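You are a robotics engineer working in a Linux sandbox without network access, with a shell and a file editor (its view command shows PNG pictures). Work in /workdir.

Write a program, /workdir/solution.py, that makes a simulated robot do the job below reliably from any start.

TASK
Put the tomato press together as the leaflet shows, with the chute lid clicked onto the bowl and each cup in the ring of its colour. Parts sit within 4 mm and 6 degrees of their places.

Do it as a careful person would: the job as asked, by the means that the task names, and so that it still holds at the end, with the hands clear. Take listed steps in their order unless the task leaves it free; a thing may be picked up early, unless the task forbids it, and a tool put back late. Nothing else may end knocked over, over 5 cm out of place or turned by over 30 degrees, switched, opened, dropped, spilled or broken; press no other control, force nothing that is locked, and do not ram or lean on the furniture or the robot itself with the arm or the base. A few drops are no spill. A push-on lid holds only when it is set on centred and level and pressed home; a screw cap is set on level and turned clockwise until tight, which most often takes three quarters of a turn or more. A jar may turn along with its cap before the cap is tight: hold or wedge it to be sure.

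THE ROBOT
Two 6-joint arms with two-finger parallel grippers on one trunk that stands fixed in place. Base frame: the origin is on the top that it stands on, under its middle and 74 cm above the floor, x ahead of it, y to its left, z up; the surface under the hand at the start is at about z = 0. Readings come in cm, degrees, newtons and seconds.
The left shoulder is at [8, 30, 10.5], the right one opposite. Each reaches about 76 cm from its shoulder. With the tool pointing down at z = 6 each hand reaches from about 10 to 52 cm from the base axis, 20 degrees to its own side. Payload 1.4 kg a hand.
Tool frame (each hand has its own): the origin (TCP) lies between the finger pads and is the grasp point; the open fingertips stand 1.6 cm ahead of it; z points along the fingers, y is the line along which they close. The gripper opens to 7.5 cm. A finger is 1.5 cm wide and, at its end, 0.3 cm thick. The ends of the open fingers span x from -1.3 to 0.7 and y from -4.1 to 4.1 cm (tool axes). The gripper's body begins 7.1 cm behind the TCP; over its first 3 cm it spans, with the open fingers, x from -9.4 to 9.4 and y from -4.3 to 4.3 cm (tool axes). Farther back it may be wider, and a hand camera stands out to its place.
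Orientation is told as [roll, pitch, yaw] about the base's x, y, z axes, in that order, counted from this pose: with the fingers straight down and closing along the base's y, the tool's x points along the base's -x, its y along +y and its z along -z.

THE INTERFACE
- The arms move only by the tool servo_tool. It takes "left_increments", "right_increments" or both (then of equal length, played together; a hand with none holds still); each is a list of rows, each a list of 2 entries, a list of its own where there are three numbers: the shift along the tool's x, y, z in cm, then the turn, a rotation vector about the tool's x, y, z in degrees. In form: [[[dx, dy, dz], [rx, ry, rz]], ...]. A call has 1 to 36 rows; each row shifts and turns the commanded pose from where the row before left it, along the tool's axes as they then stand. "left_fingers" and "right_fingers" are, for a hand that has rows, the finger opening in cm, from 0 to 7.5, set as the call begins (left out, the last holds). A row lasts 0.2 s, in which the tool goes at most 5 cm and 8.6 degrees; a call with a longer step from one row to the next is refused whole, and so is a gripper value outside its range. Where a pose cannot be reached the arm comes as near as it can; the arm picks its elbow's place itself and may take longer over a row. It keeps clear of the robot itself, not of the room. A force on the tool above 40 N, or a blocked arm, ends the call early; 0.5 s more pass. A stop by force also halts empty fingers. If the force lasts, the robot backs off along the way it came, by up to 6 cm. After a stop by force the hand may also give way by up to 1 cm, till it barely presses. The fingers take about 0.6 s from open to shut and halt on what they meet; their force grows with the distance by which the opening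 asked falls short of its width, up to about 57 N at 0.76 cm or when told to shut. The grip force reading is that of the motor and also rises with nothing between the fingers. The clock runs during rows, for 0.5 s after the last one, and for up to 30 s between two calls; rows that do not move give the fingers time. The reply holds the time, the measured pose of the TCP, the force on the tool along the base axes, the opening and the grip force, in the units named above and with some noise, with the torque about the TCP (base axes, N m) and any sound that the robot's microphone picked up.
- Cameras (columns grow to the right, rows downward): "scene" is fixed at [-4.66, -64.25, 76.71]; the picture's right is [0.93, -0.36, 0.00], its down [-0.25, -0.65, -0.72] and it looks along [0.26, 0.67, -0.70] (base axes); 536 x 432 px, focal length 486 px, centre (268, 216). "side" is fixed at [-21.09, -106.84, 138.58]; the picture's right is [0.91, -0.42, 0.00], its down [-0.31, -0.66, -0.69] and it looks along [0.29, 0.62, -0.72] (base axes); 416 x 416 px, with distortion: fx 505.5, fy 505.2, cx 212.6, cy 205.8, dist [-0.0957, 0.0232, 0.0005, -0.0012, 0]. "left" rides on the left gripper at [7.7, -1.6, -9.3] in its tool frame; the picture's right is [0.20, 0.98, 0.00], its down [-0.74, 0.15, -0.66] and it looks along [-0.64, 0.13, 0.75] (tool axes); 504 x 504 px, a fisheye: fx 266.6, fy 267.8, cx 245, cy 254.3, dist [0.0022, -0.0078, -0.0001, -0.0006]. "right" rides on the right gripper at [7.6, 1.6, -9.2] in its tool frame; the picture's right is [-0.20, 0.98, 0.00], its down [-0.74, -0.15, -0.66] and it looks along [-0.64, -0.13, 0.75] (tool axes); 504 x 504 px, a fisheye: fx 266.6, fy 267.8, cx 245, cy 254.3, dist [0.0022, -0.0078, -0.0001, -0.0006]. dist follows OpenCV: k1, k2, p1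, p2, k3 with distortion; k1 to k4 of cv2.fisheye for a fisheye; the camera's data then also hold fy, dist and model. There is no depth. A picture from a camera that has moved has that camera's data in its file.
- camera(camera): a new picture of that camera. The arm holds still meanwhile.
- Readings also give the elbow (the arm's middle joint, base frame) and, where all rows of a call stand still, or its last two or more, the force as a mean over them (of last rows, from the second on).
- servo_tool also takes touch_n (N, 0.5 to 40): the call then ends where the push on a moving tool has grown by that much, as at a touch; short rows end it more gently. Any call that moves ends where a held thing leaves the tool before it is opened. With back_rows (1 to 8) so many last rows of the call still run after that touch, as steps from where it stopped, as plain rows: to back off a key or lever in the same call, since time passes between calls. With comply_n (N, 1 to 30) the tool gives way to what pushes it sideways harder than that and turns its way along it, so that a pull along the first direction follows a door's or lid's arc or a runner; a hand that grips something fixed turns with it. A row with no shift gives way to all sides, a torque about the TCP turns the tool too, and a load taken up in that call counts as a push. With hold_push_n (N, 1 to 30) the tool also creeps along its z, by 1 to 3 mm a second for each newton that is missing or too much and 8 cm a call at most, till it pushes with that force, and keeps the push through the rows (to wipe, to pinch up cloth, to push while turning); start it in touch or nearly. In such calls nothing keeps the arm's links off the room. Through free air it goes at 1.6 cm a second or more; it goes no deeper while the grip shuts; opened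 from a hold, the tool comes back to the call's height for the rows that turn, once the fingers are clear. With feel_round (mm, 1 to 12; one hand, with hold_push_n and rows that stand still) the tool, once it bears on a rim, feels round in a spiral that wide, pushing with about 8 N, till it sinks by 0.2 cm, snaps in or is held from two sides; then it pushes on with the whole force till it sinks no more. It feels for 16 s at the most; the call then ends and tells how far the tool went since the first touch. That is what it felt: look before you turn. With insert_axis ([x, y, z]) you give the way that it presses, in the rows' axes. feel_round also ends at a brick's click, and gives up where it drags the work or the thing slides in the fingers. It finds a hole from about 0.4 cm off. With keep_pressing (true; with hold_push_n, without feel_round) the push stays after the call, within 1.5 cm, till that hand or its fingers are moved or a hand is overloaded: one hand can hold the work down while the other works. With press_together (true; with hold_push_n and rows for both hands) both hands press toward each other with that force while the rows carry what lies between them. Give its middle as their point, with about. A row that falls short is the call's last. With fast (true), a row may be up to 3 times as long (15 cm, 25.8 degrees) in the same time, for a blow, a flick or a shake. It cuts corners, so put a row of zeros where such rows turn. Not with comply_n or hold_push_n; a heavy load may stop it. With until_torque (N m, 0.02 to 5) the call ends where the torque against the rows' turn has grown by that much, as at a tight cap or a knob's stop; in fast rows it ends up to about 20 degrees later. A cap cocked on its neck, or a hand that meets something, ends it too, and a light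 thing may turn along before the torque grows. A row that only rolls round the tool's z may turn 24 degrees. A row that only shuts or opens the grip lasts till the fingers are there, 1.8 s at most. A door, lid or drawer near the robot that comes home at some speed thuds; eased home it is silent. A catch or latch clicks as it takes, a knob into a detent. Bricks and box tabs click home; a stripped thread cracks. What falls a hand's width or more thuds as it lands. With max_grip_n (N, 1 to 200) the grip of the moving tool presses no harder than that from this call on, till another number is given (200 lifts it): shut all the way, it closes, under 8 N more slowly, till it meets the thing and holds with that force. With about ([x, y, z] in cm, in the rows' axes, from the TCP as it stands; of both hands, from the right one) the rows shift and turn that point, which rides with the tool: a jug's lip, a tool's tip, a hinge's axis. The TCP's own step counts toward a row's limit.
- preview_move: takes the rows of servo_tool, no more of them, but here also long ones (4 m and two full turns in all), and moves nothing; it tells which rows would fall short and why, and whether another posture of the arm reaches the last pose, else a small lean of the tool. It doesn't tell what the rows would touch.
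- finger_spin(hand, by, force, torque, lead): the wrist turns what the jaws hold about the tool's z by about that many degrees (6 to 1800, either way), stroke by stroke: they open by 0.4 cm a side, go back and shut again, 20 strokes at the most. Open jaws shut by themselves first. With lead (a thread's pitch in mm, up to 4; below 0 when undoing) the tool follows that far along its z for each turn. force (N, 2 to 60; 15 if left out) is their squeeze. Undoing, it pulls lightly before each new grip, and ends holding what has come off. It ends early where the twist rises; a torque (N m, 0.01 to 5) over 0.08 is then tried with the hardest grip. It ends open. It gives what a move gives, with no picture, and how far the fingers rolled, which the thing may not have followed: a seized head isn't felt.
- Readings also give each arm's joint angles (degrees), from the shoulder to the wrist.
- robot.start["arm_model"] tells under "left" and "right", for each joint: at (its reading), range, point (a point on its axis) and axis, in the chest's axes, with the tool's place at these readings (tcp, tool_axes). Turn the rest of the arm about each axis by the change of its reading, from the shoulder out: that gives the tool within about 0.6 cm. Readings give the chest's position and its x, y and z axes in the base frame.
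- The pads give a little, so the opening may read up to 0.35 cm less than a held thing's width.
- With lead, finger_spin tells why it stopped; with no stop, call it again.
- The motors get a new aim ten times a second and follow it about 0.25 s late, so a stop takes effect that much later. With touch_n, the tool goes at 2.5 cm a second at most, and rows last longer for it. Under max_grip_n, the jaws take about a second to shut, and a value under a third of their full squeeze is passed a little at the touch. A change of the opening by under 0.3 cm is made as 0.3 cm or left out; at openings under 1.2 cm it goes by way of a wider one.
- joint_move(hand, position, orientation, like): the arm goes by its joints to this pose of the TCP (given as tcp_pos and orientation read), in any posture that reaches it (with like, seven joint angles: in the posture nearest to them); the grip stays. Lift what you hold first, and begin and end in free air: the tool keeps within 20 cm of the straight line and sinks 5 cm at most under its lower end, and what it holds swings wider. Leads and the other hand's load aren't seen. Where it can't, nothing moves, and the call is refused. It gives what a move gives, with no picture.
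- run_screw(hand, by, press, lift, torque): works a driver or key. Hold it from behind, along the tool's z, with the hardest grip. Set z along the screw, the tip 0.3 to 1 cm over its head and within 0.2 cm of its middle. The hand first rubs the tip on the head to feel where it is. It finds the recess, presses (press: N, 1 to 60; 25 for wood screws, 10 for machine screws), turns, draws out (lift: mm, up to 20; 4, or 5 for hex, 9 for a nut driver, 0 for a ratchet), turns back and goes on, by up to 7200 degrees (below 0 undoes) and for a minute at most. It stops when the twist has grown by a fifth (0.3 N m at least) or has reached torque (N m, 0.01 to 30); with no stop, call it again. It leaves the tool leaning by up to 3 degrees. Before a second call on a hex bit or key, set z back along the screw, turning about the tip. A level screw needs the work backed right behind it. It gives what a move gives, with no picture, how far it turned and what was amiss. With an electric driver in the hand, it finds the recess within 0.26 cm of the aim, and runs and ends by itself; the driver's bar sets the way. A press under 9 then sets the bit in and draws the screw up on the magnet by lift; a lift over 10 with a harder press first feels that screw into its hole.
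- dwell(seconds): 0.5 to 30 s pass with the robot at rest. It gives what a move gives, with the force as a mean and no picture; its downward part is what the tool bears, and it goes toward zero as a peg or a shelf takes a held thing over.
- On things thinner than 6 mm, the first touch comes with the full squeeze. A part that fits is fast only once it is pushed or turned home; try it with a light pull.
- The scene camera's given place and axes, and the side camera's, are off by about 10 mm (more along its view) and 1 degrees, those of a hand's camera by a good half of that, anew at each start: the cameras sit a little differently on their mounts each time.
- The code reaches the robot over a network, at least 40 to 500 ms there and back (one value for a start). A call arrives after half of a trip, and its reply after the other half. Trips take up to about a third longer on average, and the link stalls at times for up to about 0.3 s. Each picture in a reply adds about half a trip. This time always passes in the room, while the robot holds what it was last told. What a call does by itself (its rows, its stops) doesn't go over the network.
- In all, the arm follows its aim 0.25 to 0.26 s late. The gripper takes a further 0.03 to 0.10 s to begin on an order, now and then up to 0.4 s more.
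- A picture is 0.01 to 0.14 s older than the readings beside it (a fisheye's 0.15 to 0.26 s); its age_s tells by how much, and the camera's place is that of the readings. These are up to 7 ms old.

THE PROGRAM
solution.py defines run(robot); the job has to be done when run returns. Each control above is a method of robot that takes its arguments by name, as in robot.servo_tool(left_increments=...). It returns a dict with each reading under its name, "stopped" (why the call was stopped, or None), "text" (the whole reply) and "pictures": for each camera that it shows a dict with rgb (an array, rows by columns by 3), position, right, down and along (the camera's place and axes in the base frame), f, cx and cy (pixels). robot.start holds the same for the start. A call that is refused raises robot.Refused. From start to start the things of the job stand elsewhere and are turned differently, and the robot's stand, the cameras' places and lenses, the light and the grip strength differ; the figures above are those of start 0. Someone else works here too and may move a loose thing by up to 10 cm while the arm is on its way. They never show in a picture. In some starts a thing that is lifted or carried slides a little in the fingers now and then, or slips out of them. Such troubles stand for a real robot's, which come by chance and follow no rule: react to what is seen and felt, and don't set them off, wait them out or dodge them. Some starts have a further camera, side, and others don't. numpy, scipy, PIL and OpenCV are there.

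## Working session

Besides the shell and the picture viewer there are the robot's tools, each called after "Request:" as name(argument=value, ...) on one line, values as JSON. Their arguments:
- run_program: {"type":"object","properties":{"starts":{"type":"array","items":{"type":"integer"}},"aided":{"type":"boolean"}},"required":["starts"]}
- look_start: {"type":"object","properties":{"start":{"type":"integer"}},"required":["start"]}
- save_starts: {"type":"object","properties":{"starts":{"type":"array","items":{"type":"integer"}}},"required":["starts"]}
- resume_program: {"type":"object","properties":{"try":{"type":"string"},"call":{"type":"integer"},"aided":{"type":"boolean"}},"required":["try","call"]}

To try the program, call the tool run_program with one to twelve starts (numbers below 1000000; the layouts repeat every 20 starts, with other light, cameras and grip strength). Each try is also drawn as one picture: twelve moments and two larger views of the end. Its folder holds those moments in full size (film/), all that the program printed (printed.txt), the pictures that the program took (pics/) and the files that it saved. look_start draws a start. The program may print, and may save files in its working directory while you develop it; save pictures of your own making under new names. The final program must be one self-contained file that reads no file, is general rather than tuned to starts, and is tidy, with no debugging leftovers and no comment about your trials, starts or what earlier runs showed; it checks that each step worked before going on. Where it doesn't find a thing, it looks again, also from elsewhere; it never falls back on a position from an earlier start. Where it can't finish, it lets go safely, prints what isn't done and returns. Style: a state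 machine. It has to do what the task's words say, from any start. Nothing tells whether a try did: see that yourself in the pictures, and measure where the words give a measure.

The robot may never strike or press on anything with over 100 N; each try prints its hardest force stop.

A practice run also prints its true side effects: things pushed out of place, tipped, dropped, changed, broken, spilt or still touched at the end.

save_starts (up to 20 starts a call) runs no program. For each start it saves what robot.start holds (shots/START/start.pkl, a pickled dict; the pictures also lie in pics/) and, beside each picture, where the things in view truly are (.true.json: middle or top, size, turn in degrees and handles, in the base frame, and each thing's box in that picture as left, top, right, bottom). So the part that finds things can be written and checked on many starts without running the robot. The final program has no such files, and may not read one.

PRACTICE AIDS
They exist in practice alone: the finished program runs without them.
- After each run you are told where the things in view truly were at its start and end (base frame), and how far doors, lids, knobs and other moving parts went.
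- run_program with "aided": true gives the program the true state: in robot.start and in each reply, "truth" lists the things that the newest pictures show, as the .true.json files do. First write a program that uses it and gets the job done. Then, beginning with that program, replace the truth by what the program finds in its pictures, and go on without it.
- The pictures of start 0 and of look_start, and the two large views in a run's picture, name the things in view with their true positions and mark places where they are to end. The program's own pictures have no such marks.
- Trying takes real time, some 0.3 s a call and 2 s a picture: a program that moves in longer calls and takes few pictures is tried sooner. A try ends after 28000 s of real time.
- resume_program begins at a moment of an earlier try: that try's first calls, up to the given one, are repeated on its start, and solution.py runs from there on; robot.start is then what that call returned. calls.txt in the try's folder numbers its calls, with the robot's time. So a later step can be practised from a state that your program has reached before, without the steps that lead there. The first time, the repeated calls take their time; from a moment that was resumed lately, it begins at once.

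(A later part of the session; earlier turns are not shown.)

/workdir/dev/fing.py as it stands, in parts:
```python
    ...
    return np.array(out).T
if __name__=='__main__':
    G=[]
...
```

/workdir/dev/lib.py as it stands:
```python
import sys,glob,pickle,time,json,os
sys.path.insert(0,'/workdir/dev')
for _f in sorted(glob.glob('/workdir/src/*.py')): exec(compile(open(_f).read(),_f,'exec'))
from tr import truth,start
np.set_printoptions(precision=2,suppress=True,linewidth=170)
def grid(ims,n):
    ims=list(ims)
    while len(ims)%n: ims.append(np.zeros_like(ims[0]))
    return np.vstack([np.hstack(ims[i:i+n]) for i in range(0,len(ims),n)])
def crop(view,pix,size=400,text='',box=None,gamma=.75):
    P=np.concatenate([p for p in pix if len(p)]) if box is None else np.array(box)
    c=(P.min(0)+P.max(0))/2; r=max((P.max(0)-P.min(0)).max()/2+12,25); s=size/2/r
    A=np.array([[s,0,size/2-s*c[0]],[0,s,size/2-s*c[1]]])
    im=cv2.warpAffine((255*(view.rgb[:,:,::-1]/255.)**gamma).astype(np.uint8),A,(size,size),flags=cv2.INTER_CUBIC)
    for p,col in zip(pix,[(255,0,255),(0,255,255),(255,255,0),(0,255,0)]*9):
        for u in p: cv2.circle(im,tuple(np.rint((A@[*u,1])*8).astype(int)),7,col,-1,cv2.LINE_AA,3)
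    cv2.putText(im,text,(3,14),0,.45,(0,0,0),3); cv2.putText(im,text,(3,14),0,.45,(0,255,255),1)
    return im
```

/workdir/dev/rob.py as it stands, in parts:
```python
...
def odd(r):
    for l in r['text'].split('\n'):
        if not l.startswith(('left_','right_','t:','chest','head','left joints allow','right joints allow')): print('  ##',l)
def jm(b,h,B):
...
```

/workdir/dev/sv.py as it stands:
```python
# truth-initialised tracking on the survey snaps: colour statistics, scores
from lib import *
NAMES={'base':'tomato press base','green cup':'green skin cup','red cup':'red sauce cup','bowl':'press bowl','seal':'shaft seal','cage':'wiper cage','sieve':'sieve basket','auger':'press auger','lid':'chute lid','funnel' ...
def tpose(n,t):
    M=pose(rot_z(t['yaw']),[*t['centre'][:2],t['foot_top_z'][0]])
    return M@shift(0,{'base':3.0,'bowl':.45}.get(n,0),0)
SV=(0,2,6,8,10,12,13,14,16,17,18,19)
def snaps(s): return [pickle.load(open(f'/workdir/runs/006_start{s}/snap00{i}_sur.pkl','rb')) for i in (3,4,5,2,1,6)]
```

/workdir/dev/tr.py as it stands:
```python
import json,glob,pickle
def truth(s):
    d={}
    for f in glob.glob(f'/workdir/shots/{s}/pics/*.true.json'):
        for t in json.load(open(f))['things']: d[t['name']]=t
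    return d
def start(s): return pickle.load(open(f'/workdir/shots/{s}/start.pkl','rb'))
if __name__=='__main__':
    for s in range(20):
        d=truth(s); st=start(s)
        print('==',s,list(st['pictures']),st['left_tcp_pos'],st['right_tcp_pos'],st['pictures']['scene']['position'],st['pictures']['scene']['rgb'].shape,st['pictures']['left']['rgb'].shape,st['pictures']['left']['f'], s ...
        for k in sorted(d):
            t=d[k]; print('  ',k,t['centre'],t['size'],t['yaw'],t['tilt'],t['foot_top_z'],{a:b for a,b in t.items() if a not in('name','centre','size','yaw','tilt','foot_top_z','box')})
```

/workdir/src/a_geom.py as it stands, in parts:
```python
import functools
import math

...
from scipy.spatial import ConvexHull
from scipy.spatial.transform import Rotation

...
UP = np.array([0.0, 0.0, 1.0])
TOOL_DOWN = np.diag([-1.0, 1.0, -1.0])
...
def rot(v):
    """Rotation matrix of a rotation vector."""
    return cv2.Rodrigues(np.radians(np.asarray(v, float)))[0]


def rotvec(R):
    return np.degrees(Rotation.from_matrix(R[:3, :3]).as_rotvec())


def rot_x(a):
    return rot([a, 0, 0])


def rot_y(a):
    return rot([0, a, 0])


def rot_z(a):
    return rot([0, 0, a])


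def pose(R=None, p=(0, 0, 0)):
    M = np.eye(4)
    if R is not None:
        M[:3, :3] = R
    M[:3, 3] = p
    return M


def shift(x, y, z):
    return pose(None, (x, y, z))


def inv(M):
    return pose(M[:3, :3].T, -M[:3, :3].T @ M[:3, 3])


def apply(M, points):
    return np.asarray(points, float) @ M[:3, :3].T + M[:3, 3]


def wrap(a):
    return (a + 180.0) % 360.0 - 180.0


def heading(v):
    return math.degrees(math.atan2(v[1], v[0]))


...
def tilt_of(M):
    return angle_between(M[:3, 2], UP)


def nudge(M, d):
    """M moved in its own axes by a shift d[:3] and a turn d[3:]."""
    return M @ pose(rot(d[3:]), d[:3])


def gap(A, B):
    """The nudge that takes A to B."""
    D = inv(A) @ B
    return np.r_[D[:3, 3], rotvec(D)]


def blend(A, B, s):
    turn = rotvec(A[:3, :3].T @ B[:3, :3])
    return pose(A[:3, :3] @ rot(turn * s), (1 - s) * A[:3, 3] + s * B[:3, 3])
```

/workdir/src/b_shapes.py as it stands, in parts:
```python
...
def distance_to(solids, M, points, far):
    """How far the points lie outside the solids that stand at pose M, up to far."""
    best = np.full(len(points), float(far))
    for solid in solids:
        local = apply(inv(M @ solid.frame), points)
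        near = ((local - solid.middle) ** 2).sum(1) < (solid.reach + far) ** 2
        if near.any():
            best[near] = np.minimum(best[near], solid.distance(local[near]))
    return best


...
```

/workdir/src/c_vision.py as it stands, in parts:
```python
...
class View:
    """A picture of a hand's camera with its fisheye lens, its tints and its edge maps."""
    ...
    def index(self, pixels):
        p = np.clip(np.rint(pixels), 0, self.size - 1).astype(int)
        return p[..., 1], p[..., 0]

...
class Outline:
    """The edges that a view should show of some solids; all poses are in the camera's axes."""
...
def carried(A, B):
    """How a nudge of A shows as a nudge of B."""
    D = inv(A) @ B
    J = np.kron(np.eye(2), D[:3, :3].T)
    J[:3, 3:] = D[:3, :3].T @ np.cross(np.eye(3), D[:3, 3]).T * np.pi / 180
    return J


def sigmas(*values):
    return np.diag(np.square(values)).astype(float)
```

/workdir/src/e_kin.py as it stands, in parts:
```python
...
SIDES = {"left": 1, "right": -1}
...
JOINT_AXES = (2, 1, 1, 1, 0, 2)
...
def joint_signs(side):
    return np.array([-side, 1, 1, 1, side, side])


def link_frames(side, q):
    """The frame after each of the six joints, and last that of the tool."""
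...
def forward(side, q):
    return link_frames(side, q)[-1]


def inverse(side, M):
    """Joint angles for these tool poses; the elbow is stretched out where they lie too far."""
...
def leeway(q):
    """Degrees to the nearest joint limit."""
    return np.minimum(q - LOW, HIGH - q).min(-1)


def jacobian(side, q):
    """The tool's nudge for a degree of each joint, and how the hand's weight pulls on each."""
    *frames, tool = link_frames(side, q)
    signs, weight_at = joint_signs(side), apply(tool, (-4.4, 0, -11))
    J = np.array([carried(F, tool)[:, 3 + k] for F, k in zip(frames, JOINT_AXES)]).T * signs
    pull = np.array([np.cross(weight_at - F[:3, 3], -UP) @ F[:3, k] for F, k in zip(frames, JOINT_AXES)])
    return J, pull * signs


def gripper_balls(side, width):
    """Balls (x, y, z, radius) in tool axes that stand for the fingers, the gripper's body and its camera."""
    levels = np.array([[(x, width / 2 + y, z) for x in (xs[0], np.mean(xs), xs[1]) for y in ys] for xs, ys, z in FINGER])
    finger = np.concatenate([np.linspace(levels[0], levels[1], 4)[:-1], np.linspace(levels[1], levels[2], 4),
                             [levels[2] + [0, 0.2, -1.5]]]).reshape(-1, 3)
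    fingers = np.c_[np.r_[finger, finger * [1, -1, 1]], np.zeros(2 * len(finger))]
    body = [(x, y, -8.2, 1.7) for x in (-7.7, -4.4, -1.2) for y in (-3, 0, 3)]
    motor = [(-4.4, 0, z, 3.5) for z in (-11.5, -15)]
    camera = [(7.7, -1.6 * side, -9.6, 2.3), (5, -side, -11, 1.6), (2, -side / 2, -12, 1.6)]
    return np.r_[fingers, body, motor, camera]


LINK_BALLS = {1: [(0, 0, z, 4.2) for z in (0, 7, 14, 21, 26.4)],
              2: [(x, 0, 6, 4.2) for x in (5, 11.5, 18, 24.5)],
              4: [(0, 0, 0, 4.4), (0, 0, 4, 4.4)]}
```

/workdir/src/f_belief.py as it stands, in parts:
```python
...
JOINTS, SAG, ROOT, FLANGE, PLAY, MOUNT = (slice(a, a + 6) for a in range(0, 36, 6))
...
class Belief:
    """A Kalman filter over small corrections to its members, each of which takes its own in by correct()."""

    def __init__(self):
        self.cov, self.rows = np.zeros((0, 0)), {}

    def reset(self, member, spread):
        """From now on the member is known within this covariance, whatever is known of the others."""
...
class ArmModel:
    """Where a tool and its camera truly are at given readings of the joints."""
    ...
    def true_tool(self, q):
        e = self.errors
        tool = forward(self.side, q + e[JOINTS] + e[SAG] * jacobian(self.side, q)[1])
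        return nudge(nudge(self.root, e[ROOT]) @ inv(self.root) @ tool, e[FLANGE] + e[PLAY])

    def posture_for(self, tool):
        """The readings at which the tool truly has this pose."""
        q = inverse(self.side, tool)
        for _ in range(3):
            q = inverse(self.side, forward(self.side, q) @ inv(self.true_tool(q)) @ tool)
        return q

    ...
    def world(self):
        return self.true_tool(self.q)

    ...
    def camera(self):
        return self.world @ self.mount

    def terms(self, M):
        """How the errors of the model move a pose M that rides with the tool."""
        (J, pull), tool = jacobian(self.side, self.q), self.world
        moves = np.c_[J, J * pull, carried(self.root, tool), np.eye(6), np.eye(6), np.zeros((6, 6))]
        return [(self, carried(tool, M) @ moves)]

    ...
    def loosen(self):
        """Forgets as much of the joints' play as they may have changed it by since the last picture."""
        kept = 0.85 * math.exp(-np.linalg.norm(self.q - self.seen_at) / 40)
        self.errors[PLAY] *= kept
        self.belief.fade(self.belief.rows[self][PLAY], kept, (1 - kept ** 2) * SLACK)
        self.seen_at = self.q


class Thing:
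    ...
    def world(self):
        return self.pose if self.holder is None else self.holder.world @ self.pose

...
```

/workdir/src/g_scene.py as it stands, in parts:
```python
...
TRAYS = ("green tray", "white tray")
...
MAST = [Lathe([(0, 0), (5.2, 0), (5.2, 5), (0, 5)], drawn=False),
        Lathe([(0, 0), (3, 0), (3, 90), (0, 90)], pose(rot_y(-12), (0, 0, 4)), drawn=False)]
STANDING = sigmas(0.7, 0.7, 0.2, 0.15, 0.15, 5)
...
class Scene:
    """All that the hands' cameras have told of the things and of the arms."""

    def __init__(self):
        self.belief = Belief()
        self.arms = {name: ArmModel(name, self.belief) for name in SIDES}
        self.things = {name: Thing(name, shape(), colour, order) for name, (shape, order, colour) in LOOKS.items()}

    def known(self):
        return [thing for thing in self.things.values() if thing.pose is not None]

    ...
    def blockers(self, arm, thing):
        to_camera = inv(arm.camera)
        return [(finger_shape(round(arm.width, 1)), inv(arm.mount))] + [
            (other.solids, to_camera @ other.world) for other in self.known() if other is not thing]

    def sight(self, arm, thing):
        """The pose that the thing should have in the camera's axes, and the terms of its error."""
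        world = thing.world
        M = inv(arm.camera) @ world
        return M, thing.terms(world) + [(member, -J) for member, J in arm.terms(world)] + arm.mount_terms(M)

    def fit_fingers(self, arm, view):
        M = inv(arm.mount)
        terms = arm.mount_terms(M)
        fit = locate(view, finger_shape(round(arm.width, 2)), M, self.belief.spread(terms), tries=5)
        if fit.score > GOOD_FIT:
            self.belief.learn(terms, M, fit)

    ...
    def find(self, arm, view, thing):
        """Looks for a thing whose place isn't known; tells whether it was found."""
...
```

```bash
cd /workdir; python - <<'E'
p='src/e_kin.py'; s=open(p).read()
old=s[s.index("def jacobian"):s.index("def gripper_balls")]
new='''def jacobian(side, q):
    """The tool's nudge for a degree of each joint."""
    *frames, tool = link_frames(side, q)
    return np.array([carried(F, tool)[:, 3 + k] for F, k in zip(frames, JOINT_AXES)]).T * joint_signs(side)


def weight_pull(side, q):
    """How the hand's weight pulls on each joint."""
    *frames, tool = link_frames(side, q)
    weight_at = (tool @ [-4.4, 0, -11, 1])[..., :3]
    return np.stack([(np.cross(weight_at - F[..., :3, 3], -UP) * F[..., :3, k]).sum(-1)
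                     for F, k in zip(frames, JOINT_AXES)], -1) * joint_signs(side)


'''
s=s.replace(old,new)
s+='''

def placed(M, balls):
    """The balls for each of the poses M."""
    balls = np.asarray(balls, float)
    centres = balls[:, :3] @ M[..., :3, :3].swapaxes(-1, -2) + M[..., None, :3, 3]
    return np.concatenate([centres, np.broadcast_to(balls[:, 3:], centres.shape[:-1] + (1,))], -1)
'''
open(p,'w').write(s)
p='src/f_belief.py'; s=open(p).read()
s=s.replace("e[SAG] * jacobian(self.side, q)[1])","e[SAG] * weight_pull(self.side, q))")
s=s.replace("@ inv(self.true_tool(q)) @ tool)","@ np.linalg.inv(self.true_tool(q)) @ tool)")
s=s.replace("(J, pull), tool = jacobian(self.side, self.q), self.world","J, pull, tool = jacobian(self.side, self.q), weight_pull(self.side, self.q), self.world")
open(p,'w').write(s)
p='src/g_scene.py'; s=open(p).read()
s=s.replace('''    def __init__(self):
        self.belief = Belief()
        self.arms = {name: ArmModel(name, self.belief) for name in SIDES}
''','''    def __init__(self, belief):
        self.belief = belief
''').replace('"""All that the hands\' cameras have told of the things and of the arms."""','"""All that the hands\' cameras have told of the things."""')
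open(p,'w').write(s)
E
cat > src/h_arm.py <<'E'
# ---------------------------------------------------------------- moving an arm

ROWS_A_CALL = 36
FRICTION = np.array([0.36, 0.8, 0.7, 0.75, 0.58, 0.5])
WIDE_OPEN = 7.5


class Stopped(Exception):
    """A move that should have gone through free air did not."""


def camera_pose(picture):
    u, _, vt = np.linalg.svd(np.array([picture[k] for k in ("right", "down", "along")]).T)
    return pose(u @ vt, picture["position"])


class Arm(ArmModel):
    """An arm whose soft joints are led by as much as their friction and their load hold them back."""

    def __init__(self, robot, name, belief):
        super().__init__(name, belief)
        self.robot = robot
        self.read(robot.start)
        self.aim = forward(self.side, self.q)
        self.drawn_mount = inv(self.aim) @ camera_pose(robot.start["pictures"][name])
        self.lag = np.c_[np.zeros(6), FRICTION]
        self.lag_spread = np.tile(sigmas(0.4, 0.1), (6, 1, 1))

    def read(self, reply):
        roll, pitch, yaw = reply[self.name + "_orientation"]
        tool = pose(rot_z(yaw) @ rot_y(pitch) @ rot_x(roll) @ TOOL_DOWN, reply[self.name + "_tcp_pos"])
        self.q, self.width, self.reply = inverse(self.side, tool), reply[self.name + "_gripper_width"], reply

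    def look(self):
        picture = self.robot.camera(camera=self.name)["pictures"][self.name]
        self.q = inverse(self.side, camera_pose(picture) @ inv(self.drawn_mount))
        self.loosen()
        return View(picture)

    def command(self, tools, fingers=None, **options):
        """Sends the aim through these poses, a row or more for each; tells why it stopped, if it did."""
        rows = []
        for tool in tools:
            whole = gap(self.aim, tool)
            count = int(max(np.linalg.norm(whole[:3]) / 4.8, np.linalg.norm(whole[3:]) / 8.3)) + 1
            for left in range(count, 0, -1):
                step = gap(self.aim, blend(self.aim, tool, 1 / left)).round(6)
                rows.append([step[:3].tolist(), step[3:].tolist()])
                self.aim = nudge(self.aim, step)
        if fingers is not None:
            options[self.name + "_fingers"] = float(fingers)
        for k in range(0, len(rows), ROWS_A_CALL):
            self.read(self.robot.servo_tool(**{self.name + "_increments": rows[k:k + ROWS_A_CALL]}, **options))
            if self.reply["stopped"]:
                self.lose_aim()
                return self.reply["stopped"]
        return None

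    def lose_aim(self):
        """The robot has moved the aim by itself, to about where the tool is."""
        self.aim = forward(self.side, self.q)
        self.doubt_lag(0.4)

    def doubt_lag(self, by):
        self.lag_spread[:, 0, 0] += by ** 2

    def follow(self, postures, free=True, **options):
        """Takes the joints through these readings, a row each. In free air it learns how they lag."""
        steps, sense, aims = np.diff(np.vstack([self.q, postures]), axis=0), np.zeros(6), []
        for posture, step in zip(postures, steps):
            sense = np.clip(sense + step / 0.12, -1, 1)
            aims.append(posture + self.lag[:, 0] + sense * self.lag[:, 1])
        stopped = self.command(forward(self.side, np.array(aims + aims[-1:])), **options)
        if stopped and free:
            raise Stopped(stopped)
        if free:
            self.doubt_lag(0.05 + 0.004 * np.abs(steps.sum(0)).max())
            self.learn_lag(sense, postures[-1] - self.q, 0.2 + 0.08 * np.abs(steps).max())
        return stopped

    def learn_lag(self, sense, short, noise):
        for k in np.flatnonzero(np.abs(sense) == 1):
            h, P = np.array([1, sense[k]]), self.lag_spread[k]
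            gain = P @ h / (h @ P @ h + noise ** 2)
            self.lag[k] += gain * np.clip(short[k], -1, 1)
            self.lag_spread[k] = P - np.outer(gain, h @ P)

    def travel(self, way, speed=3.0, **options):
        """Goes by the joints through some postures, easing from one to the next."""
        postures, start = [], self.q
        for goal in way:
            s = np.linspace(0, 1, int(1.5 * way_length(self.side, start, goal) / speed) + 3)[1:, None]
            postures += list(start + (goal - start) * s * s * (3 - 2 * s))
            start = goal
        self.follow(postures, **options)
        if np.abs(self.q - way[-1]).max() > 2.5:
            self.align_aim(way[-1])

    def align_aim(self, q):
        """Sets the aim anew, at a posture close by."""
        tool = forward(self.side, q)
        angles = Rotation.from_matrix(tool[:3, :3] @ TOOL_DOWN).as_euler("xyz", degrees=True)
        try:
            self.read(self.robot.joint_move(hand=self.name, position=tool[:3, 3].tolist(),
                                            orientation=angles.tolist(), like=np.insert(q, 2, 0).tolist()))
        except self.robot.Refused as refusal:
            raise Stopped(str(refusal))
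        self.aim, self.lag[:, 0] = tool, 0
        self.doubt_lag(0.2)

    def glide(self, goal, speed=0.6, **options):
        """Takes the tool along a straight line to where it truly has the pose goal."""
        start = self.world
        way = gap(start, goal)
        count = int(max(np.linalg.norm(way[:3]), np.linalg.norm(way[3:]) / 3) / speed) + 2
        tools = np.array([blend(start, goal, k / count) for k in range(1, count + 1)])
        return self.follow(list(self.posture_for(tools)), **options)

    def settle(self, goal, point, within, tries=4):
        """Glides to a pose, and again until a point that rides with the tool is that close to its place."""
        for _ in range(tries):
            off = apply(self.world, point) - apply(goal, point)
            if np.linalg.norm(off * [1, 1, 0.3]) < within and np.linalg.norm(gap(self.world, goal)[3:]) < 1.2:
                return
            self.glide(goal)

    def set_fingers(self, opening, force=None):
        limit = {} if force is None else {"max_grip_n": force}
        self.command([self.aim], opening, **limit)
        self.doubt_lag(0.2)


def way_length(side, a, b):
    """About how far the hand goes between two postures, with its turn counted in."""
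    tools = forward(side, np.linspace(a, b, 4))
    return max(np.linalg.norm(np.diff(tools[:, :3, 3], axis=0), axis=1).sum(),
               np.linalg.norm(rotvec(inv(tools[0]) @ tools[-1])) / 1.7, np.abs(a - b).max() / 2)
E
cat > src/i_plan.py <<'E'
# ---------------------------------------------------------------- grips and ways

@dataclasses.dataclass
class Step:
    """A step of the leaflet, and how its part is held for it."""

    part: str
    host: str           # what it sits on
    seat: tuple         # its place in the host's axes
    entry: float        # the height over the seat at which the narrow fit begins
    lip: tuple          # radius and height of the edge that the fingers pass; at radius 0 they take it across
    depth: float        # how far they pass it
    width: float        # of what they hold
    gape: float         # how much wider than that they are opened
    tilts: tuple        # of the tool from the upright
    lean: float = 0     # of the wall that they hold
    force: float = 200
    keyed: bool = False  # whether its turn about its axis matters
    push: float = 0     # the force that takes it home

    def grip(self, turn, side, tilt):
        """The tool's pose in the part's axes, and the way in which it comes off the part."""
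        wall = rot_z(turn) @ rot_x(-side * self.lean)
        R = wall @ rot_y(-tilt) @ TOOL_DOWN
        tips = rot_z(turn) @ [0, side * self.lip[0], self.lip[1]]
        tips += wall @ [self.depth / 2 * math.tan(math.radians(tilt - 20)), 0, -self.depth]
        return pose(R, tips - R @ [-0.13, 0, 1.6]), wall[:, 2]


STEPS = [
    Step("red cup", "base", (5.77, -9.43, 0.6), 0.7, (3.26, 7.0), 1.6, 0.35, 2.0, (10, 20, 30, 40), lean=3),
    Step("green cup", "base", (-5.77, -9.43, 0.6), 0.7, (3.26, 7.0), 1.6, 0.35, 2.0, (10, 20, 30, 40), lean=3),
    Step("bowl", "base", (0, 0, 9.9), 1.8, (5.33, 6.2), 2.0, 0.45, 2.0, (20, 30, 40, 50), keyed=True),
    Step("seal", "base", (0, 0, 10.4), 1.3, (0, 1.15), 0.75, 4.44, 1.4, (10, 14, 18, 22, 26), force=15),
    Step("cage", "bowl", (0, 0, 0.5), 5.7, (4.78, 6.38), 1.2, 0.45, 1.8, (20, 30, 40, 50)),
    Step("sieve", "bowl", (0, 0, 0.5), 1.2, (4.22, 7.6), 1.2, 0.45, 1.8, (20, 30, 40, 50)),
    Step("auger", "base", (0, 0, 11.7), 3.3, (0, 7.4), 1.9, 1.52, 2.0, (20, 30, 40, 50)),
    Step("lid", "bowl", (0, 0, 3.4), 2.8, (0, 8.5), 2.8, 4.86, 2.2, (20, 30, 40, 50, 60), push=20),
    Step("funnel", "lid", (0, 0, 7.2), 1.3, (5.18, 3.6), 1.8, 0.35, 1.6, (-20, 0, 20, 40), lean=48),
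    Step("pusher", "lid", (0, 0, 4.2), 4.6, (0, 7.9), 2.2, 2.56, 2.0, (30, 40, 50, 60)),
]
STAND_OFF, HOVER, FAR = 3.5, 2.0, 4.0


def tucked(swing):
    """A posture that is high and near the shoulder, with the camera on the table."""
    return np.array([swing, -27, 100, 85, 90, 0], float)


def raised(M, by):
    return shift(0, 0, by) @ M


class Room:
    """What an arm has to keep clear of."""

    def __init__(self, scene, arm, other):
        self.arm = arm
        self.solids = [(MAST, np.eye(4))] + [([s for s in t.solids if s.drawn or t.name not in TRAYS], t.world)
                                             for t in scene.known() if t.holder is not arm]
        self.load = [np.c_[apply(t.pose, t.points[::len(t.points) // 150 + 1]), t.points[::len(t.points) // 150 + 1, 0] * 0]
                     for t in scene.known() if t.holder is arm]
        self.other = np.r_[self.links(other, other.q), placed(other.world, gripper_balls(other.side, WIDE_OPEN))[::4],
                           placed(other.world, gripper_balls(other.side, WIDE_OPEN))[-14:]] + [0, 0, 0, 2]

    @staticmethod
    def links(arm, q):
        frames = link_frames(arm.side, q)
        return np.concatenate([placed(frames[k], balls) for k, balls in LINK_BALLS.items()], -2)

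    def gaps(self, q, width, loaded=True):
        """For each posture, the room left to the table, to the other arm and to each thing, up to FAR."""
        hand = np.vstack([gripper_balls(self.arm.side, width), *(self.load if loaded else [])])
        balls = np.concatenate([placed(self.arm.true_tool(q), hand), self.links(self.arm, q)], 1)
        centres, radii = balls[..., :3].reshape(-1, 3), balls[..., 3].ravel()
        near = np.linalg.norm(centres - self.other[:, :3].mean(0), axis=1) < 40
        to_arm = np.full(len(centres), np.inf)
        to_arm[near] = (cdist(centres[near], self.other[:, :3]) - self.other[:, 3]).min(1)
        gaps = [centres[:, 2] - 0.3, to_arm] + [distance_to(s, M, centres, FAR + radii) for s, M in self.solids]
        return np.minimum((np.array(gaps) - radii).reshape(len(gaps), len(q), -1).min(2), FAR).T

    def strain(self, tools, width, least=0.15):
        """For each row of tool poses, a cost that grows near the joints' limits and near things."""
        q = self.arm.posture_for(tools)
        reached = np.linalg.norm((self.arm.true_tool(q) - tools)[..., :3, 3], axis=-1) < 0.1
        slack = np.where(reached, leeway(q), -1).min(1)
        cost = np.where(slack > 1.5, 4 * np.exp(-slack / 5) + (np.abs(q[..., 4] - 90).max(1) / 70) ** 2
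                        + (np.abs(q[..., 5]).max(1) / 130) ** 2, np.inf)
        fine = np.isfinite(cost)
        if fine.any():
            gaps = self.gaps(q[fine].reshape(-1, 6), width, loaded=False).reshape(fine.sum(), q.shape[1], -1).min(1)
            cost[fine] += np.where(gaps.min(1) > least, 5 * np.exp(-gaps / 0.7).sum(1), np.inf)
        return cost

    def detours(self, q):
        """Postures over this one, and between it and the tucked one."""
        tool, out = forward(self.arm.side, q), [tucked(q[0]), (q + tucked(q[0])) / 2]
        across = rot_z(-self.arm.side * q[0])[:, 1]
        for rise, back in itertools.product((2.5, 5, 8, 12, 17), (0, 7)):
            for pitch in (0, 10, 20, 30, 40):
                higher = pose(rot(-pitch * across) @ tool[:3, :3], tool[:3, 3] + rise * UP - back * np.cross(across, UP))
                if leeway(inverse(self.arm.side, higher)) > 1.5:
                    out.append(inverse(self.arm.side, higher))
                    break
        return out

    def route(self, goal, width, margin=2.0):
        """The postures that lead the arm clear of everything to goal, or None."""
        side, nodes = self.arm.side, [self.arm.q] + self.detours(self.arm.q)
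        first = len(nodes)
        nodes += self.detours(goal) + [goal]
        ends = np.array([nodes[0], goal])
        end_gaps, end_places = self.gaps(ends, width), forward(side, ends)[:, :3, 3]

        @functools.cache
        def length(i, j):
            return way_length(side, nodes[i], nodes[j])

        @functools.cache
        def clear(i, j):
            q = np.linspace(nodes[i], nodes[j], int(length(i, j) / 1.5) + 2)
            away = cdist(forward(side, q)[:, :3, 3], end_places)[..., None]
            needed = np.minimum(end_gaps - 0.3 * np.abs(end_gaps) - 0.15 + 0.12 * away, margin).min(1)
            return all((self.gaps(q[part], width) > needed[part]).all() for part in (np.s_[2::4], np.s_[:]) if len(q[part]))

        last = len(nodes) - 1
        ways = [(0, last)] + [(0, k, last) for k in range(1, last)]
        ways += [(0, i, j, last) for i in range(1, first) for j in range(first, last)]
        for way in sorted(ways, key=lambda w: sum(length(*leg) + 4 for leg in zip(w, w[1:]))):
            if all(clear(*leg) for leg in sorted(zip(way, way[1:]), key=lambda leg: length(*leg))):
                return [nodes[k] for k in way[1:]]
        return None


@dataclasses.dataclass
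class Plan:
    arm: Arm
    grip: np.ndarray    # the tool's pose in the part's axes
    away: np.ndarray    # the way off the part, in its axes
    turn: float         # of the part on its host
    drop: float         # the height over the seat at which it is let go
    cost: float


def hover_height(scene, step):
    """How high over its seat a part is clear of all that stands round the seat."""
    part, seat = scene.things[step.part], apply(scene.things[step.host].world, step.seat)
    points = np.concatenate([apply(t.world, t.points) for t in scene.known() if t is not part])
    under = np.linalg.norm((points - seat)[:, :2], axis=1) < part.foot + 0.3
    return max(points[under, 2].max(initial=0) - seat[2] + 0.3, step.entry) + HOVER


def best_plan(scene, room, step, shunned=()):
    """The grip with which this arm can best take the part where it stands, and set it on its seat."""
    part, arm = scene.things[step.part], room.arm
    seat, hover = scene.things[step.host].world @ shift(*step.seat), hover_height(scene, step)
    turns, best = np.arange(0, 360, 10), None
    for side, tilt in itertools.product((-1, 1) if step.lip[0] else (1,), step.tilts):
        grips, aways = (np.array(v) for v in zip(*(step.grip(turn, side, tilt) for turn in turns)))
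        backs = np.array([[shift(*away * d) for d in (0, step.depth, step.depth + STAND_OFF)] for away in aways])
        take = room.strain(part.world @ backs @ grips[:, None], step.width + step.gape)
        for earlier in shunned:
            take += 3 * np.exp(-np.linalg.norm((grips - earlier)[:, :3, :3], axis=(1, 2)) / 0.5)
        if not np.isfinite(take).any():
            continue
        for drop in (0, 0.3, 0.6, 0.9):
            lifts = np.array([shift(0, 0, h) for h in np.linspace(drop, hover, 5)])
            put = room.strain(seat @ lifts @ grips[:, None], step.width + 0.6) + 2.5 * drop + abs(tilt - 25) / 40
            i, j = [np.argmin(take + put)] * 2 if step.keyed else (np.argmin(take), np.argmin(put))
            if take[i] + put[j] < (best.cost if best else np.inf):
                best = Plan(arm, grips[i], aways[i], turns[j] - turns[i], drop, take[i] + put[j])
    return best
E
python - <<'E'
p='/workdir/src/a_geom.py'; s=open(p).read()
s=s.replace("import functools\n","import dataclasses\nimport functools\nimport itertools\n").replace("from scipy.spatial.transform","from scipy.spatial.distance import cdist\nfrom scipy.spatial.transform")
open(p,'w').write(s)
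p='/workdir/src/b_shapes.py'; s=open(p).read()
s=s.replace("best = np.full(len(points), float(far))","best = np.full(len(points), far, float)")
open(p,'w').write(s)
E
cat > dev/t13.py <<'E'
# offline planning on true layouts
from sv import *
class Fake:
    def __init__(s,n): s.start=start(n)
def setup(s):
    B=Belief(); r=Fake(s); arms={h:Arm(r,h,B) for h in SIDES}; S=Scene(B); tr=truth(s)
    for n,t in S.things.items():
        if NAMES[n] in tr: S.put(t,None,tpose(n,tr[NAMES[n]]),STANDING)
    y=S.things['base'].pose[1,3]
    for a in arms.values(): a.q=tucked(-45 if y*a.side>0 else 0)
    return S,arms
if __name__=='__main__':
  for s in map(int,sys.argv[1:]):
    S,arms=setup(s); line=[]; T0=time.time()
    for st in STEPS:
        t=S.things[st.part]; seat=S.things[st.host].world@shift(*st.seat)
        if t.pose is None: line.append(st.part+' unseen'); S.put(t,None,seat,STANDING); continue
        P=[best_plan(S,Room(S,arms[h],arms[o]),st) for h,o in (('left','right'),('right','left'))]
        p=min([p for p in P if p],key=lambda p:p.cost,default=None)
        if p is None: line.append(st.part+' NONE'); S.put(t,None,seat,STANDING); continue
        a=p.arm; o=arms['left' if a.name=='right' else 'right']; q0=a.q; hv=hover_height(S,st)
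        pre=a.posture_for(t.world@shift(*p.away*(st.depth+STAND_OFF))@p.grip)
        r1=Room(S,a,o).route(pre,st.width+st.gape)
        W=t.world; a.q=a.posture_for(W@p.grip); S.put(t,a,W,STANDING); a.q=a.posture_for(raised(W,2)@p.grip)
        seat=seat@pose(rot_z(p.turn)); hq=a.posture_for(raised(seat,hv)@p.grip)
        r2=Room(S,a,o).route(hq,st.width); a.q=hq
        S.put(t,None,seat,STANDING); r3=Room(S,a,o).route(q0,st.width+st.gape); a.q=q0
        line.append(f"{st.part[:5]} {a.name[0]}{tilt_of(p.grip@pose(TOOL_DOWN)):.0f} d{p.drop} c{p.cost:.1f} r"+''.join(str(len(r)) if r else 'X' for r in (r1,r2,r3)))
    print(s,' | '.join(line),round(time.time()-T0))
E
cd dev; export OMP_NUM_THREADS=1 OPENBLAS_NUM_THREADS=1; (python t13.py 0 1 2 3 & python t13.py 10 14 16 18; wait)
```

```text
0 red c r10 d0 c2.8 r121 | green l20 d0 c2.6 r231 | bowl l30 d0 c2.9 r121 | seal l18 d0.3 c16.1 r221 | cage NONE | sieve l30 d0.9 c8.9 r121 | auger r40 d0 c6.8 r121 | lid l40 d0 c3.3 r221 | funne l51 d0 c4.1 r221 | pushe r60 d0.6 c9.2 rX31 30
1 red c r10 d0 c2.7 r131 | green r20 d0 c2.5 r131 | bowl l30 d0 c3.0 r121 | seal l14 d0.3 c16.1 r221 | cage NONE | sieve l30 d0.9 c8.8 r121 | auger NONE | lid l40 d0 c3.6 r221 | funne r51 d0 c4.2 r122 | pushe r60 d0.6 c9.6 rX31 20
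2 red c r10 d0 c2.8 r131 | green r10 d0 c2.6 r132 | bowl l30 d0 c3.0 r121 | seal l22 d0.3 c13.5 r121 | cage NONE | sieve l40 d0.9 c9.9 r121 | auger r30 d0 c4.5 r121 | lid r40 d0 c3.7 r121 | funne r51 d0 c4.3 r122 | pushe r40 d0.3 c7.3 r221 21
3 red c r20 d0 c2.6 r131 | green l10 d0 c2.8 r231 | bowl l30 d0 c3.4 r121 | seal NONE | cage NONE | sieve l30 d0.9 c8.3 r121 | auger l30 d0 c3.7 r221 | lid l40 d0 c3.4 r221 | funne l51 d0 c4.2 r221 | pushe l40 d0.3 c8.1 r121 29
10 red c r10 d0 c2.5 r121 | green r10 d0 c2.5 r131 | bowl r30 d0 c2.9 r121 | seal r18 d0.3 c12.3 r231 | cage NONE | sieve r30 d0.9 c8.2 r221 | auger r30 d0 c3.7 r121 | lid r40 d0 c3.3 r121 | funne r51 d0 c4.1 r132 | pushe r40 d0.3 c7.3 r221 31
14 red c r20 d0 c2.8 r131 | green r10 d0 c2.5 r131 | bowl r30 d0 c3.1 r121 | seal r14 d0.3 c10.9 r231 | cage NONE | sieve r30 d0.9 c8.3 r121 | auger r30 d0 c4.0 r121 | lid r40 d0 c3.6 r121 | funne r51 d0 c4.4 r121 | pushe r40 d0.3 c7.0 r231 23
16 red c r10 d0 c2.5 r121 | green r20 d0 c2.5 r131 | bowl NONE | seal r14 d0.3 c16.8 r231 | cage NONE | sieve r30 d0.9 c8.2 r221 | auger r30 d0 c3.7 r131 | lid r40 d0 c3.3 r121 | funne r51 d0 c4.2 r132 | pushe r40 d0.3 c7.6 r231 20
18 red c r20 d0 c2.6 r131 | green l10 d0 c2.7 r231 | bowl l30 d0 c3.0 r131 | seal l18 d0.3 c15.6 r131 | cage NONE | sieve l30 d0.9 c8.3 r121 | auger l30 d0 c3.7 r221 | lid l40 d0 c3.4 r221 | funne l51 d0 c4.2 r222 | pushe l40 d0.3 c8.1 r121 28
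```

```bash
cd /workdir; sed -i 's/(4.78, 6.38), 1.2,/(4.78, 6.38), 1.0,/; s/for drop in (0, 0.3, 0.6, 0.9):/for drop in (0, 0.3, 0.5, 0.7, 0.9, 1.1):/' src/i_plan.py
python - <<'E'
p='/workdir/src/i_plan.py'; s=open(p).read()
old=s[s.index("    def __init__(self, scene, arm, other):"):s.index("    @staticmethod\n    def links")]
new='''    def __init__(self, scene, arm, other, other_posture):
        self.arm = arm
        self.solids = [(MAST, np.eye(4))] + [([s for s in t.solids if s.drawn or t.name not in TRAYS], t.world)
                                             for t in scene.known() if t.holder is not arm]
        self.load = [np.pad(apply(t.pose, t.points[::len(t.points) // 150 + 1]), ((0, 0), (0, 1)))
                     for t in scene.known() if t.holder is arm]
        hand = placed(other.true_tool(other_posture), gripper_balls(other.side, WIDE_OPEN))
        self.other = np.r_[self.links(other, other_posture), hand[hand[:, 3] > 0], hand[::7]] + [0, 0, 0, 2]

'''
s=s.replace(old,new); open(p,'w').write(s)
p='/workdir/dev/t13.py'; s=open(p).read()
s=s.replace("Room(S,arms[h],arms[o])","Room(S,arms[h],arms[o],arms[o].q)").replace("Room(S,a,o)","Room(S,a,o,o.q)"); open(p,'w').write(s)
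E
cat > src/j_job.py <<'E'
# ---------------------------------------------------------------- the job, as a state machine

SWINGS = (("left", 15), ("right", 15), ("left", 60), ("right", 60), ("right", -35), ("left", -35))
IN_HAND = sigmas(0.15, 0.15, 0.15, 2, 2, 2)
SLID = sigmas(0.5, 0.5, 0.6, 7, 7, 7)
NUDGED = sigmas(1.2, 1.2, 0.05, 0.1, 0.1, 8)
SET_DOWN = sigmas(0.15, 0.15, 0.4, 1.5, 1.5, 2)
ATTEMPTS = 4


class Job:
    """Each state is a method that returns the next one."""

    def __init__(self, robot):
        self.robot, belief = robot, Belief()
        self.scene = Scene(belief)
        self.arms = {name: Arm(robot, name, belief) for name in SIDES}
        self.todo, self.plan, self.tried = list(STEPS), None, []

    def run(self, state):
        while state is not None:
            state = state()

    # What the states share

    @property
    def step(self):
        return self.todo[0]

    @property
    def part(self):
        return self.scene.things[self.step.part]

    @property
    def arm(self):
        return self.plan.arm

    def other(self, arm):
        return next(other for other in self.arms.values() if other is not arm)

    def parked(self, arm):
        return tucked(-45 if self.scene.things["base"].world[1, 3] * arm.side > 0 else 0)

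    def go(self, arm, posture, opening=None):
        other = self.other(arm)
        way = Room(self.scene, arm, other, other.q).route(posture, max(arm.width, opening or 0))
        if way is None:
            raise Stopped("no clear way")
        arm.travel(way, fingers=opening)

    def look(self, arm, watched=None, doubt=None):
        """Takes a picture and follows the things near the hand in it; tells whether the watched one is there."""
        self.view, near = arm.look(), arm.world[:3, 3]
        seen = None if watched is None else self.scene.follow(arm, self.view, watched, doubt)
        for thing in self.scene.known():
            if thing is not watched and thing.name not in TRAYS and np.linalg.norm(thing.world[:3, 3] - near) < 28:
                self.scene.follow(arm, self.view, thing)
        return seen

    def seat(self):
        return self.scene.things[self.step.host].world @ shift(*self.step.seat)

    def tool_over_seat(self, height):
        """The tool's pose that holds the part upright at this height over its seat."""
        over = self.seat() @ shift(0, 0, height)
        if not self.step.keyed:
            planned = over @ pose(rot_z(self.plan.turn)) @ self.plan.grip @ inv(self.part.pose)
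            over = over @ pose(rot_z(heading((inv(over) @ planned)[:, 0])))
        return over @ inv(self.part.pose)

    def off_seat(self):
        return gap(self.seat(), self.part.world)

    # The states

    def survey(self):
        for arm in self.arms.values():
            self.scene.fit_fingers(arm, View(self.robot.start["pictures"][arm.name]))
            tool, across = forward(arm.side, arm.q), rot_z(-arm.side * arm.q[0])[:, 1]
            lifted = pose(rot(-15 * across) @ tool[:3, :3], tool[:3, 3] + 7 * UP)
            arm.travel([inverse(arm.side, lifted), tucked(arm.q[0])])
            arm.align_aim(tucked(15))
        for name, swing in SWINGS:
            arm = self.arms[name]
            if self.other(arm).q[0] > 30:
                self.other(arm).travel([tucked(15)])
            arm.travel([tucked(swing)])
            view = arm.look()
            self.scene.fit_fingers(arm, view)
            for thing in self.scene.known():
                self.scene.follow(arm, view, thing)
            for thing in self.scene.things.values():
                if thing.pose is None:
                    self.scene.find(arm, view, thing)
            if all(t.pose is not None for t in self.scene.things.values() if t.name not in TRAYS):
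                break
        return self.choose

    def choose(self):
        if not self.todo:
            return self.finish
        plans = [best_plan(self.scene, Room(self.scene, arm, self.other(arm), self.parked(self.other(arm))),
                           self.step, self.tried) for arm in self.arms.values()]
        self.plan = min((plan for plan in plans if plan), key=lambda plan: plan.cost, default=None)
        if self.plan is None:
            return self.finish
        other = self.other(self.arm)
        if np.abs(other.q - self.parked(other)).max() > 3:
            self.go(other, self.parked(other))
        return self.reach

    def before_grip(self, distance):
        return self.part.world @ shift(*self.plan.away * distance) @ self.plan.grip

    def reach(self):
        step, arm = self.step, self.arm
        self.go(arm, arm.posture_for(self.before_grip(step.depth + STAND_OFF)), step.width + step.gape)
        if not self.look(arm, self.part, NUDGED):
            return self.finish
        return self.grasp

    def grasp(self):
        step, arm = self.step, self.arm
        arm.glide(self.before_grip(step.depth + 1.2), speed=1)
        self.look(arm, self.part)
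        arm.settle(self.before_grip(step.depth + 0.6), np.zeros(3), 0.15)
        arm.glide(self.before_grip(0))
        arm.settle(self.before_grip(0), np.zeros(3), 0.12, tries=2)
        arm.set_fingers(0, step.force)
        self.scene.put(self.part, arm, self.part.world, IN_HAND)
        arm.glide(raised(arm.world, 2.0))
        if not self.look(arm, self.part, SLID):
            return self.finish
        return self.carry

    def carry(self):
        step, arm = self.step, self.arm
        self.go(arm, arm.posture_for(self.tool_over_seat(hover_height(self.scene, step))))
        if not self.look(arm, self.part, SLID):
            return self.finish
        return self.insert

    def insert(self):
        step, arm = self.step, self.arm
        arm.settle(self.tool_over_seat(hover_height(self.scene, step) - 1), self.part.pose[:3, 3], 0.2)
        arm.glide(self.tool_over_seat(step.entry + 0.7))
        self.look(arm, self.part, SLID)
        arm.settle(self.tool_over_seat(step.entry + 0.4), self.part.pose[:3, 3], 0.07)
        arm.glide(self.tool_over_seat(max(step.entry - 1.0, self.plan.drop - 0.1)), speed=0.3, free=False)
        if step.entry - 1 > self.plan.drop:
            arm.glide(self.tool_over_seat(self.plan.drop - 0.1), speed=0.5, free=False)
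        self.look(arm, self.part, SLID)
        return self.release

    def release(self):
        step, arm, part = self.step, self.arm, self.part
        away = part.world[:3, :3] @ self.plan.away
        turn = heading((inv(self.seat()) @ part.world)[:, 0])
        arm.set_fingers(step.width + 0.8)
        self.scene.put(part, self.scene.things["base"], self.seat() @ pose(rot_z(turn)), SET_DOWN)
        arm.glide(shift(*away * (step.depth + 0.5)) @ arm.world, free=False)
        arm.glide(raised(arm.world, max(hover_height(self.scene, step) - step.depth - 1, 2)), speed=1)
        self.look(arm, part, SLID)
        self.todo.pop(0)
        self.tried = []
        return self.choose

    def finish(self):
        return None


def run(robot):
    job = Job(robot)
    job.run(job.survey)
E
cat > dev/harness.py <<'E'
# dev harness: logs, overlays, state dumps, resume
import sys; sys.path.insert(0,'/workdir/dev')
for _f in ('/workdir/dev/lib.py',): exec(open(_f).read())
from sv import NAMES,tpose
cv2.setNumThreads(1)
CFG=json.load(open('/workdir/dev/cfg.json'))
LOG=open('log.txt','w'); TILES=[]; ST={'calls':0,'looks':0,'state':'','truth':{}}
def log(*a): print(*a,file=LOG,flush=True)
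def f2(v): return ' '.join(f'{x:.2f}' for x in np.ravel(v))
class Proxy:
    def __init__(s,r): s._r=r; s.start=r.start; s.Refused=r.Refused
    def __getattr__(s,k):
        f=getattr(s._r,k)
        def g(**kw):
            ST['calls']+=1; r=f(**kw)
            if r.get('truth'):
                T=r['truth']; T=T['things'] if isinstance(T,dict) else T
                for t in T: ST['truth'][t['name']]=t
            odd=[l for l in r['text'].split('\n') if l and not l.startswith(('left_','right_','t:','chest','head','left joints allow','right joints allow','truth','taken'))]
            if odd and k!='camera': log('    ##',k,{a:b for a,b in kw.items() if 'incre' not in a and a not in('like','position','orientation')},' | '.join(odd)[:400])
            return r
        return g
def wrapm(cls,name,after):
    f=getattr(cls,name)
    def g(s,*a,**k):
        r=f(s,*a,**k); after(s,r,*a,**k); return r
    g.__name__=name; setattr(cls,name,g)
def after_follow(s,r,postures,free=True,**k):
    e=(forward(s.side,s.q)-forward(s.side,postures[-1]))[:3,3]
    log(f'    move#{ST["calls"]} {s.name[0]} n{len(postures)} err {f2(e)} dq {np.abs(s.q-postures[-1]).max():.1f} F {s.reply[s.name+"_force"]} w {s.width}',r or '')
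wrapm(Arm,'follow',after_follow)
wrapm(Arm,'set_fingers',lambda s,r,*a,**k: log(f'    fingers {a} -> {s.width} {s.reply[s.name+"_grasp_force"]}'))
_follow=Scene.follow; FITS=[]
def follow(s,arm,view,thing,doubt=None,*a,**k):
    M=s.sight(arm,thing)[0]; r=_follow(s,arm,view,thing,doubt,*a,**k); f=thing.fit
    if r is not None: FITS.append((thing,r,f,gap(M,f.pose),s.blockers(arm,thing)))
    return r
Scene.follow=follow
def after_look(j,r,arm,watched=None,*a,**k):
    ST['looks']+=1
    log(f'  look{ST["looks"]}#{ST["calls"]} {arm.name[0]}',r,'; '.join(f"{t.name} {f.score:.2f}/{f.count:.0f} d{np.linalg.norm(g[:3]):.2f} a{np.linalg.norm(g[3:5]):.1f}"+('' if ok else ' MISS') for t,ok,f,g,b in FITS))
    if j.todo and j.plan and j.part.pose is not None:
        if j.part.holder is j.arm: log('     inhand',f2(gap(inv(j.plan.grip),j.part.pose)),'| off seat',f2(j.off_seat()[:3]),f'tilt {tilt_of(inv(j.seat())@j.part.world):.1f} yaw {j.off_seat()[5]:.1f}')
        elif j.part.holder is not None: log('     off seat',f2(j.off_seat()[:3]),f'tilt {tilt_of(inv(j.seat())@j.part.world):.1f} yaw {j.off_seat()[5]:.1f}')
        T=ST['truth']; n=NAMES[j.part.name]
        if n in T and NAMES['base'] in T:
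            t=T[n]; B=tpose('base',T[NAMES['base']]); log('     truth',f2(apply(inv(B),t['centre'])),t['foot_top_z'],'tilt',t['tilt'],'yaw',round(wrap(t['yaw']-T[NAMES['base']]['yaw']),1),'| est',f2(apply(inv(j.scene.things['base'].world)@j.part.world,[0,-.45*(j.part.name=='bowl'),t['size'][2]/2])))
    im=np.ascontiguousarray(cv2.resize((255*(j.view.rgb[:,:,::-1]/255.)**.75).astype(np.uint8),None,fx=2,fy=2,interpolation=cv2.INTER_CUBIC))
    for t,ok,f,g,b in FITS:
        for u in Outline(j.view,t.solids,f.pose,b).pixels: cv2.circle(im,tuple(np.rint((2*u+.5)*8).astype(int)),8,((255,0,255) if t is watched else (0,255,255)) if ok else (0,0,255),-1,cv2.LINE_AA,3)
    cv2.putText(im,f'{ST["looks"]} {j.step.part if j.todo else ""} {ST["state"]}',(5,25),0,.8,(0,255,255),2)
    cv2.imwrite(f'look{ST["looks"]:03d}.jpg',im[::-1,::-1] if 0 else im,[1,88]); FITS.clear()
wrapm(Job,'look',after_look)
def dump(j):
    b=j.scene.belief; nm=lambda h:None if h is None else h.name
    return dict(cov=b.cov,rows={m.name:r for m,r in b.rows.items()},calls=ST['calls'],looks=ST['looks'],todo=[s.part for s in j.todo],
        arms={n:{k:getattr(a,k) for k in('errors','q','width','seen_at','aim','drawn_mount','lag','lag_spread')} for n,a in j.arms.items()},
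        things={n:(t.pose,nm(t.holder),t.turn_proof) for n,t in j.scene.things.items()},
        plan=j.plan and {**vars(j.plan),'arm':j.plan.arm.name},state=ST['state'])
def load(j,d):
    b=j.scene.belief; M={**j.arms,**j.scene.things,None:None}
    b.cov=d['cov']; b.rows={M[n]:r for n,r in d['rows'].items()}; ST['calls']=d['calls']; ST['looks']=d['looks']
    for n,a in d['arms'].items(): vars(j.arms[n]).update(a)
    for n,(p,h,tp) in d['things'].items(): t=M[n]; t.pose,t.holder,t.turn_proof=p,M[h],tp
    j.todo=[s for s in STEPS if s.part in d['todo']]
    if d['plan']: j.plan=Plan(**{**d['plan'],'arm':M[d['plan']['arm']]})
STATES=[n for n in('survey','choose','seek','reach','grasp','carry','insert','press','release','verify','recover','finish','inspect','relay','regrip','withdraw','lost') if hasattr(Job,n)]
def wraps(n):
    f=getattr(Job,n)
    def g(j):
        ST['state']=n; pickle.dump(dump(j),open(f'state{ST["calls"]:03d}_{n}.pkl','wb'))
        log(f'{n} #{ST["calls"]}',j.step.part if j.todo else '',f'{time.time()-T0:.0f}s')
        if n=='choose' and j.todo and j.step.part==CFG.get('until'): return None
        r=f(j)
        if n=='survey': FITS.clear(); log('  found',[t.name for t in j.scene.known()])
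        if n=='choose' and j.plan: p=j.plan; log(f'  plan {p.arm.name} tilt {tilt_of(p.grip@pose(TOOL_DOWN)):.0f} drop {p.drop} cost {p.cost:.1f}')
        return r
    g.__name__=n; setattr(Job,n,g)
for _n in STATES: wraps(_n)
T0=time.time()
if CFG.get('extra'): exec(open(CFG['extra']).read())
def run(robot):
    r=Proxy(robot)
    if CFG.get('resume'):
        d=pickle.load(open(CFG['resume'],'rb')); r.start=start(0); j=Job(r); load(j,d); j.run(getattr(j,d['state']))
    else:
        j=Job(r); j.run(j.survey)
    log('end',f'{time.time()-T0:.0f}s')
E
echo '{}' > dev/cfg.json
cat > solution.py <<'E'
import os
os.environ['OMP_NUM_THREADS']=os.environ['OPENBLAS_NUM_THREADS']='1'
exec(open('/workdir/dev/harness.py').read())
E
cd dev; python -c "
import os; os.chdir('/tmp'); exec(open('/workdir/dev/harness.py').read())"
```

```text
(no output)
```

Request:
run_program(starts=[2], aided=true)

```text
start 2: the program ran to its end; ended at 219 s after 92 calls; force stops 0; side effects: press seal is still touched; picture: runs/009_start2/film.png
truly, at the start (base frame, cm): tomato press base middle [33.2, -1.2, 7.5], turned -86.0 degrees; green skin cup middle [27.8, -20.4, 3.9], turned 24.0 degrees; red sauce cup middle [25.0, -31.8, 3.9], turned -92.0 degrees; press bowl middle [37.6, 35.9, 3.5], turned -86.0 degrees; shaft seal middle [28.7, 18.8, 1.0], turned 92.0 degrees; wiper cage middle [39.4, 20.4, 3.6], turned -86.0 degrees; sieve basket middle [21.1, 39.3, 4.2], turned -156.0 degrees; press auger middle [27.6, -42.5, 4.1], turned 72.0 degrees; feed funnel middle [42.5, -44.1, 2.2], turned 13.0 degrees; tomato pusher middle [19.9, 18.9, 4.4], turned -151.0 degrees; chute lid middle [40.6, -25.0, 4.7], turned -92.0 degrees; white drying tray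 middle [33.5, -32.1, 0.6], turned -92.0 degrees; green drying tray middle [31.9, 28.3, 0.6], turned -86.0 degrees; press leaflet middle [60.1, -0.1, 13.3], turned -90.0 degrees
truly, at the end (base frame, cm): tomato press base middle [33.2, -1.2, 7.5], turned -86.0 degrees; green skin cup middle [26.4, 4.3, 4.0], turned 78.0 degrees; red sauce cup middle [27.2, -7.4, 4.0], turned -11.0 degrees; press bowl middle [35.8, -1.0, 13.1], turned -87.0 degrees; shaft seal middle [28.5, 19.0, 3.0], turned 92.0 degrees; wiper cage middle [39.4, 20.4, 3.6], turned -86.0 degrees; sieve basket middle [21.1, 39.3, 4.2], turned -156.0 degrees; press auger middle [27.6, -42.5, 4.1], turned 72.0 degrees; feed funnel middle [42.5, -44.1, 2.2], turned 13.0 degrees; tomato pusher middle [19.9, 18.9, 4.4], turned -151.0 degrees; chute lid middle [40.6, -25.0, 4.7], turned -92.0 degrees; green drying tray middle [31.9, 28.3, 0.6], turned -86.0 degrees; white drying tray middle [33.5, -32.1, 0.6], turned -92.0 degrees; press leaflet middle [60.1, -0.1, 13.3], turned -90.0 degrees
```

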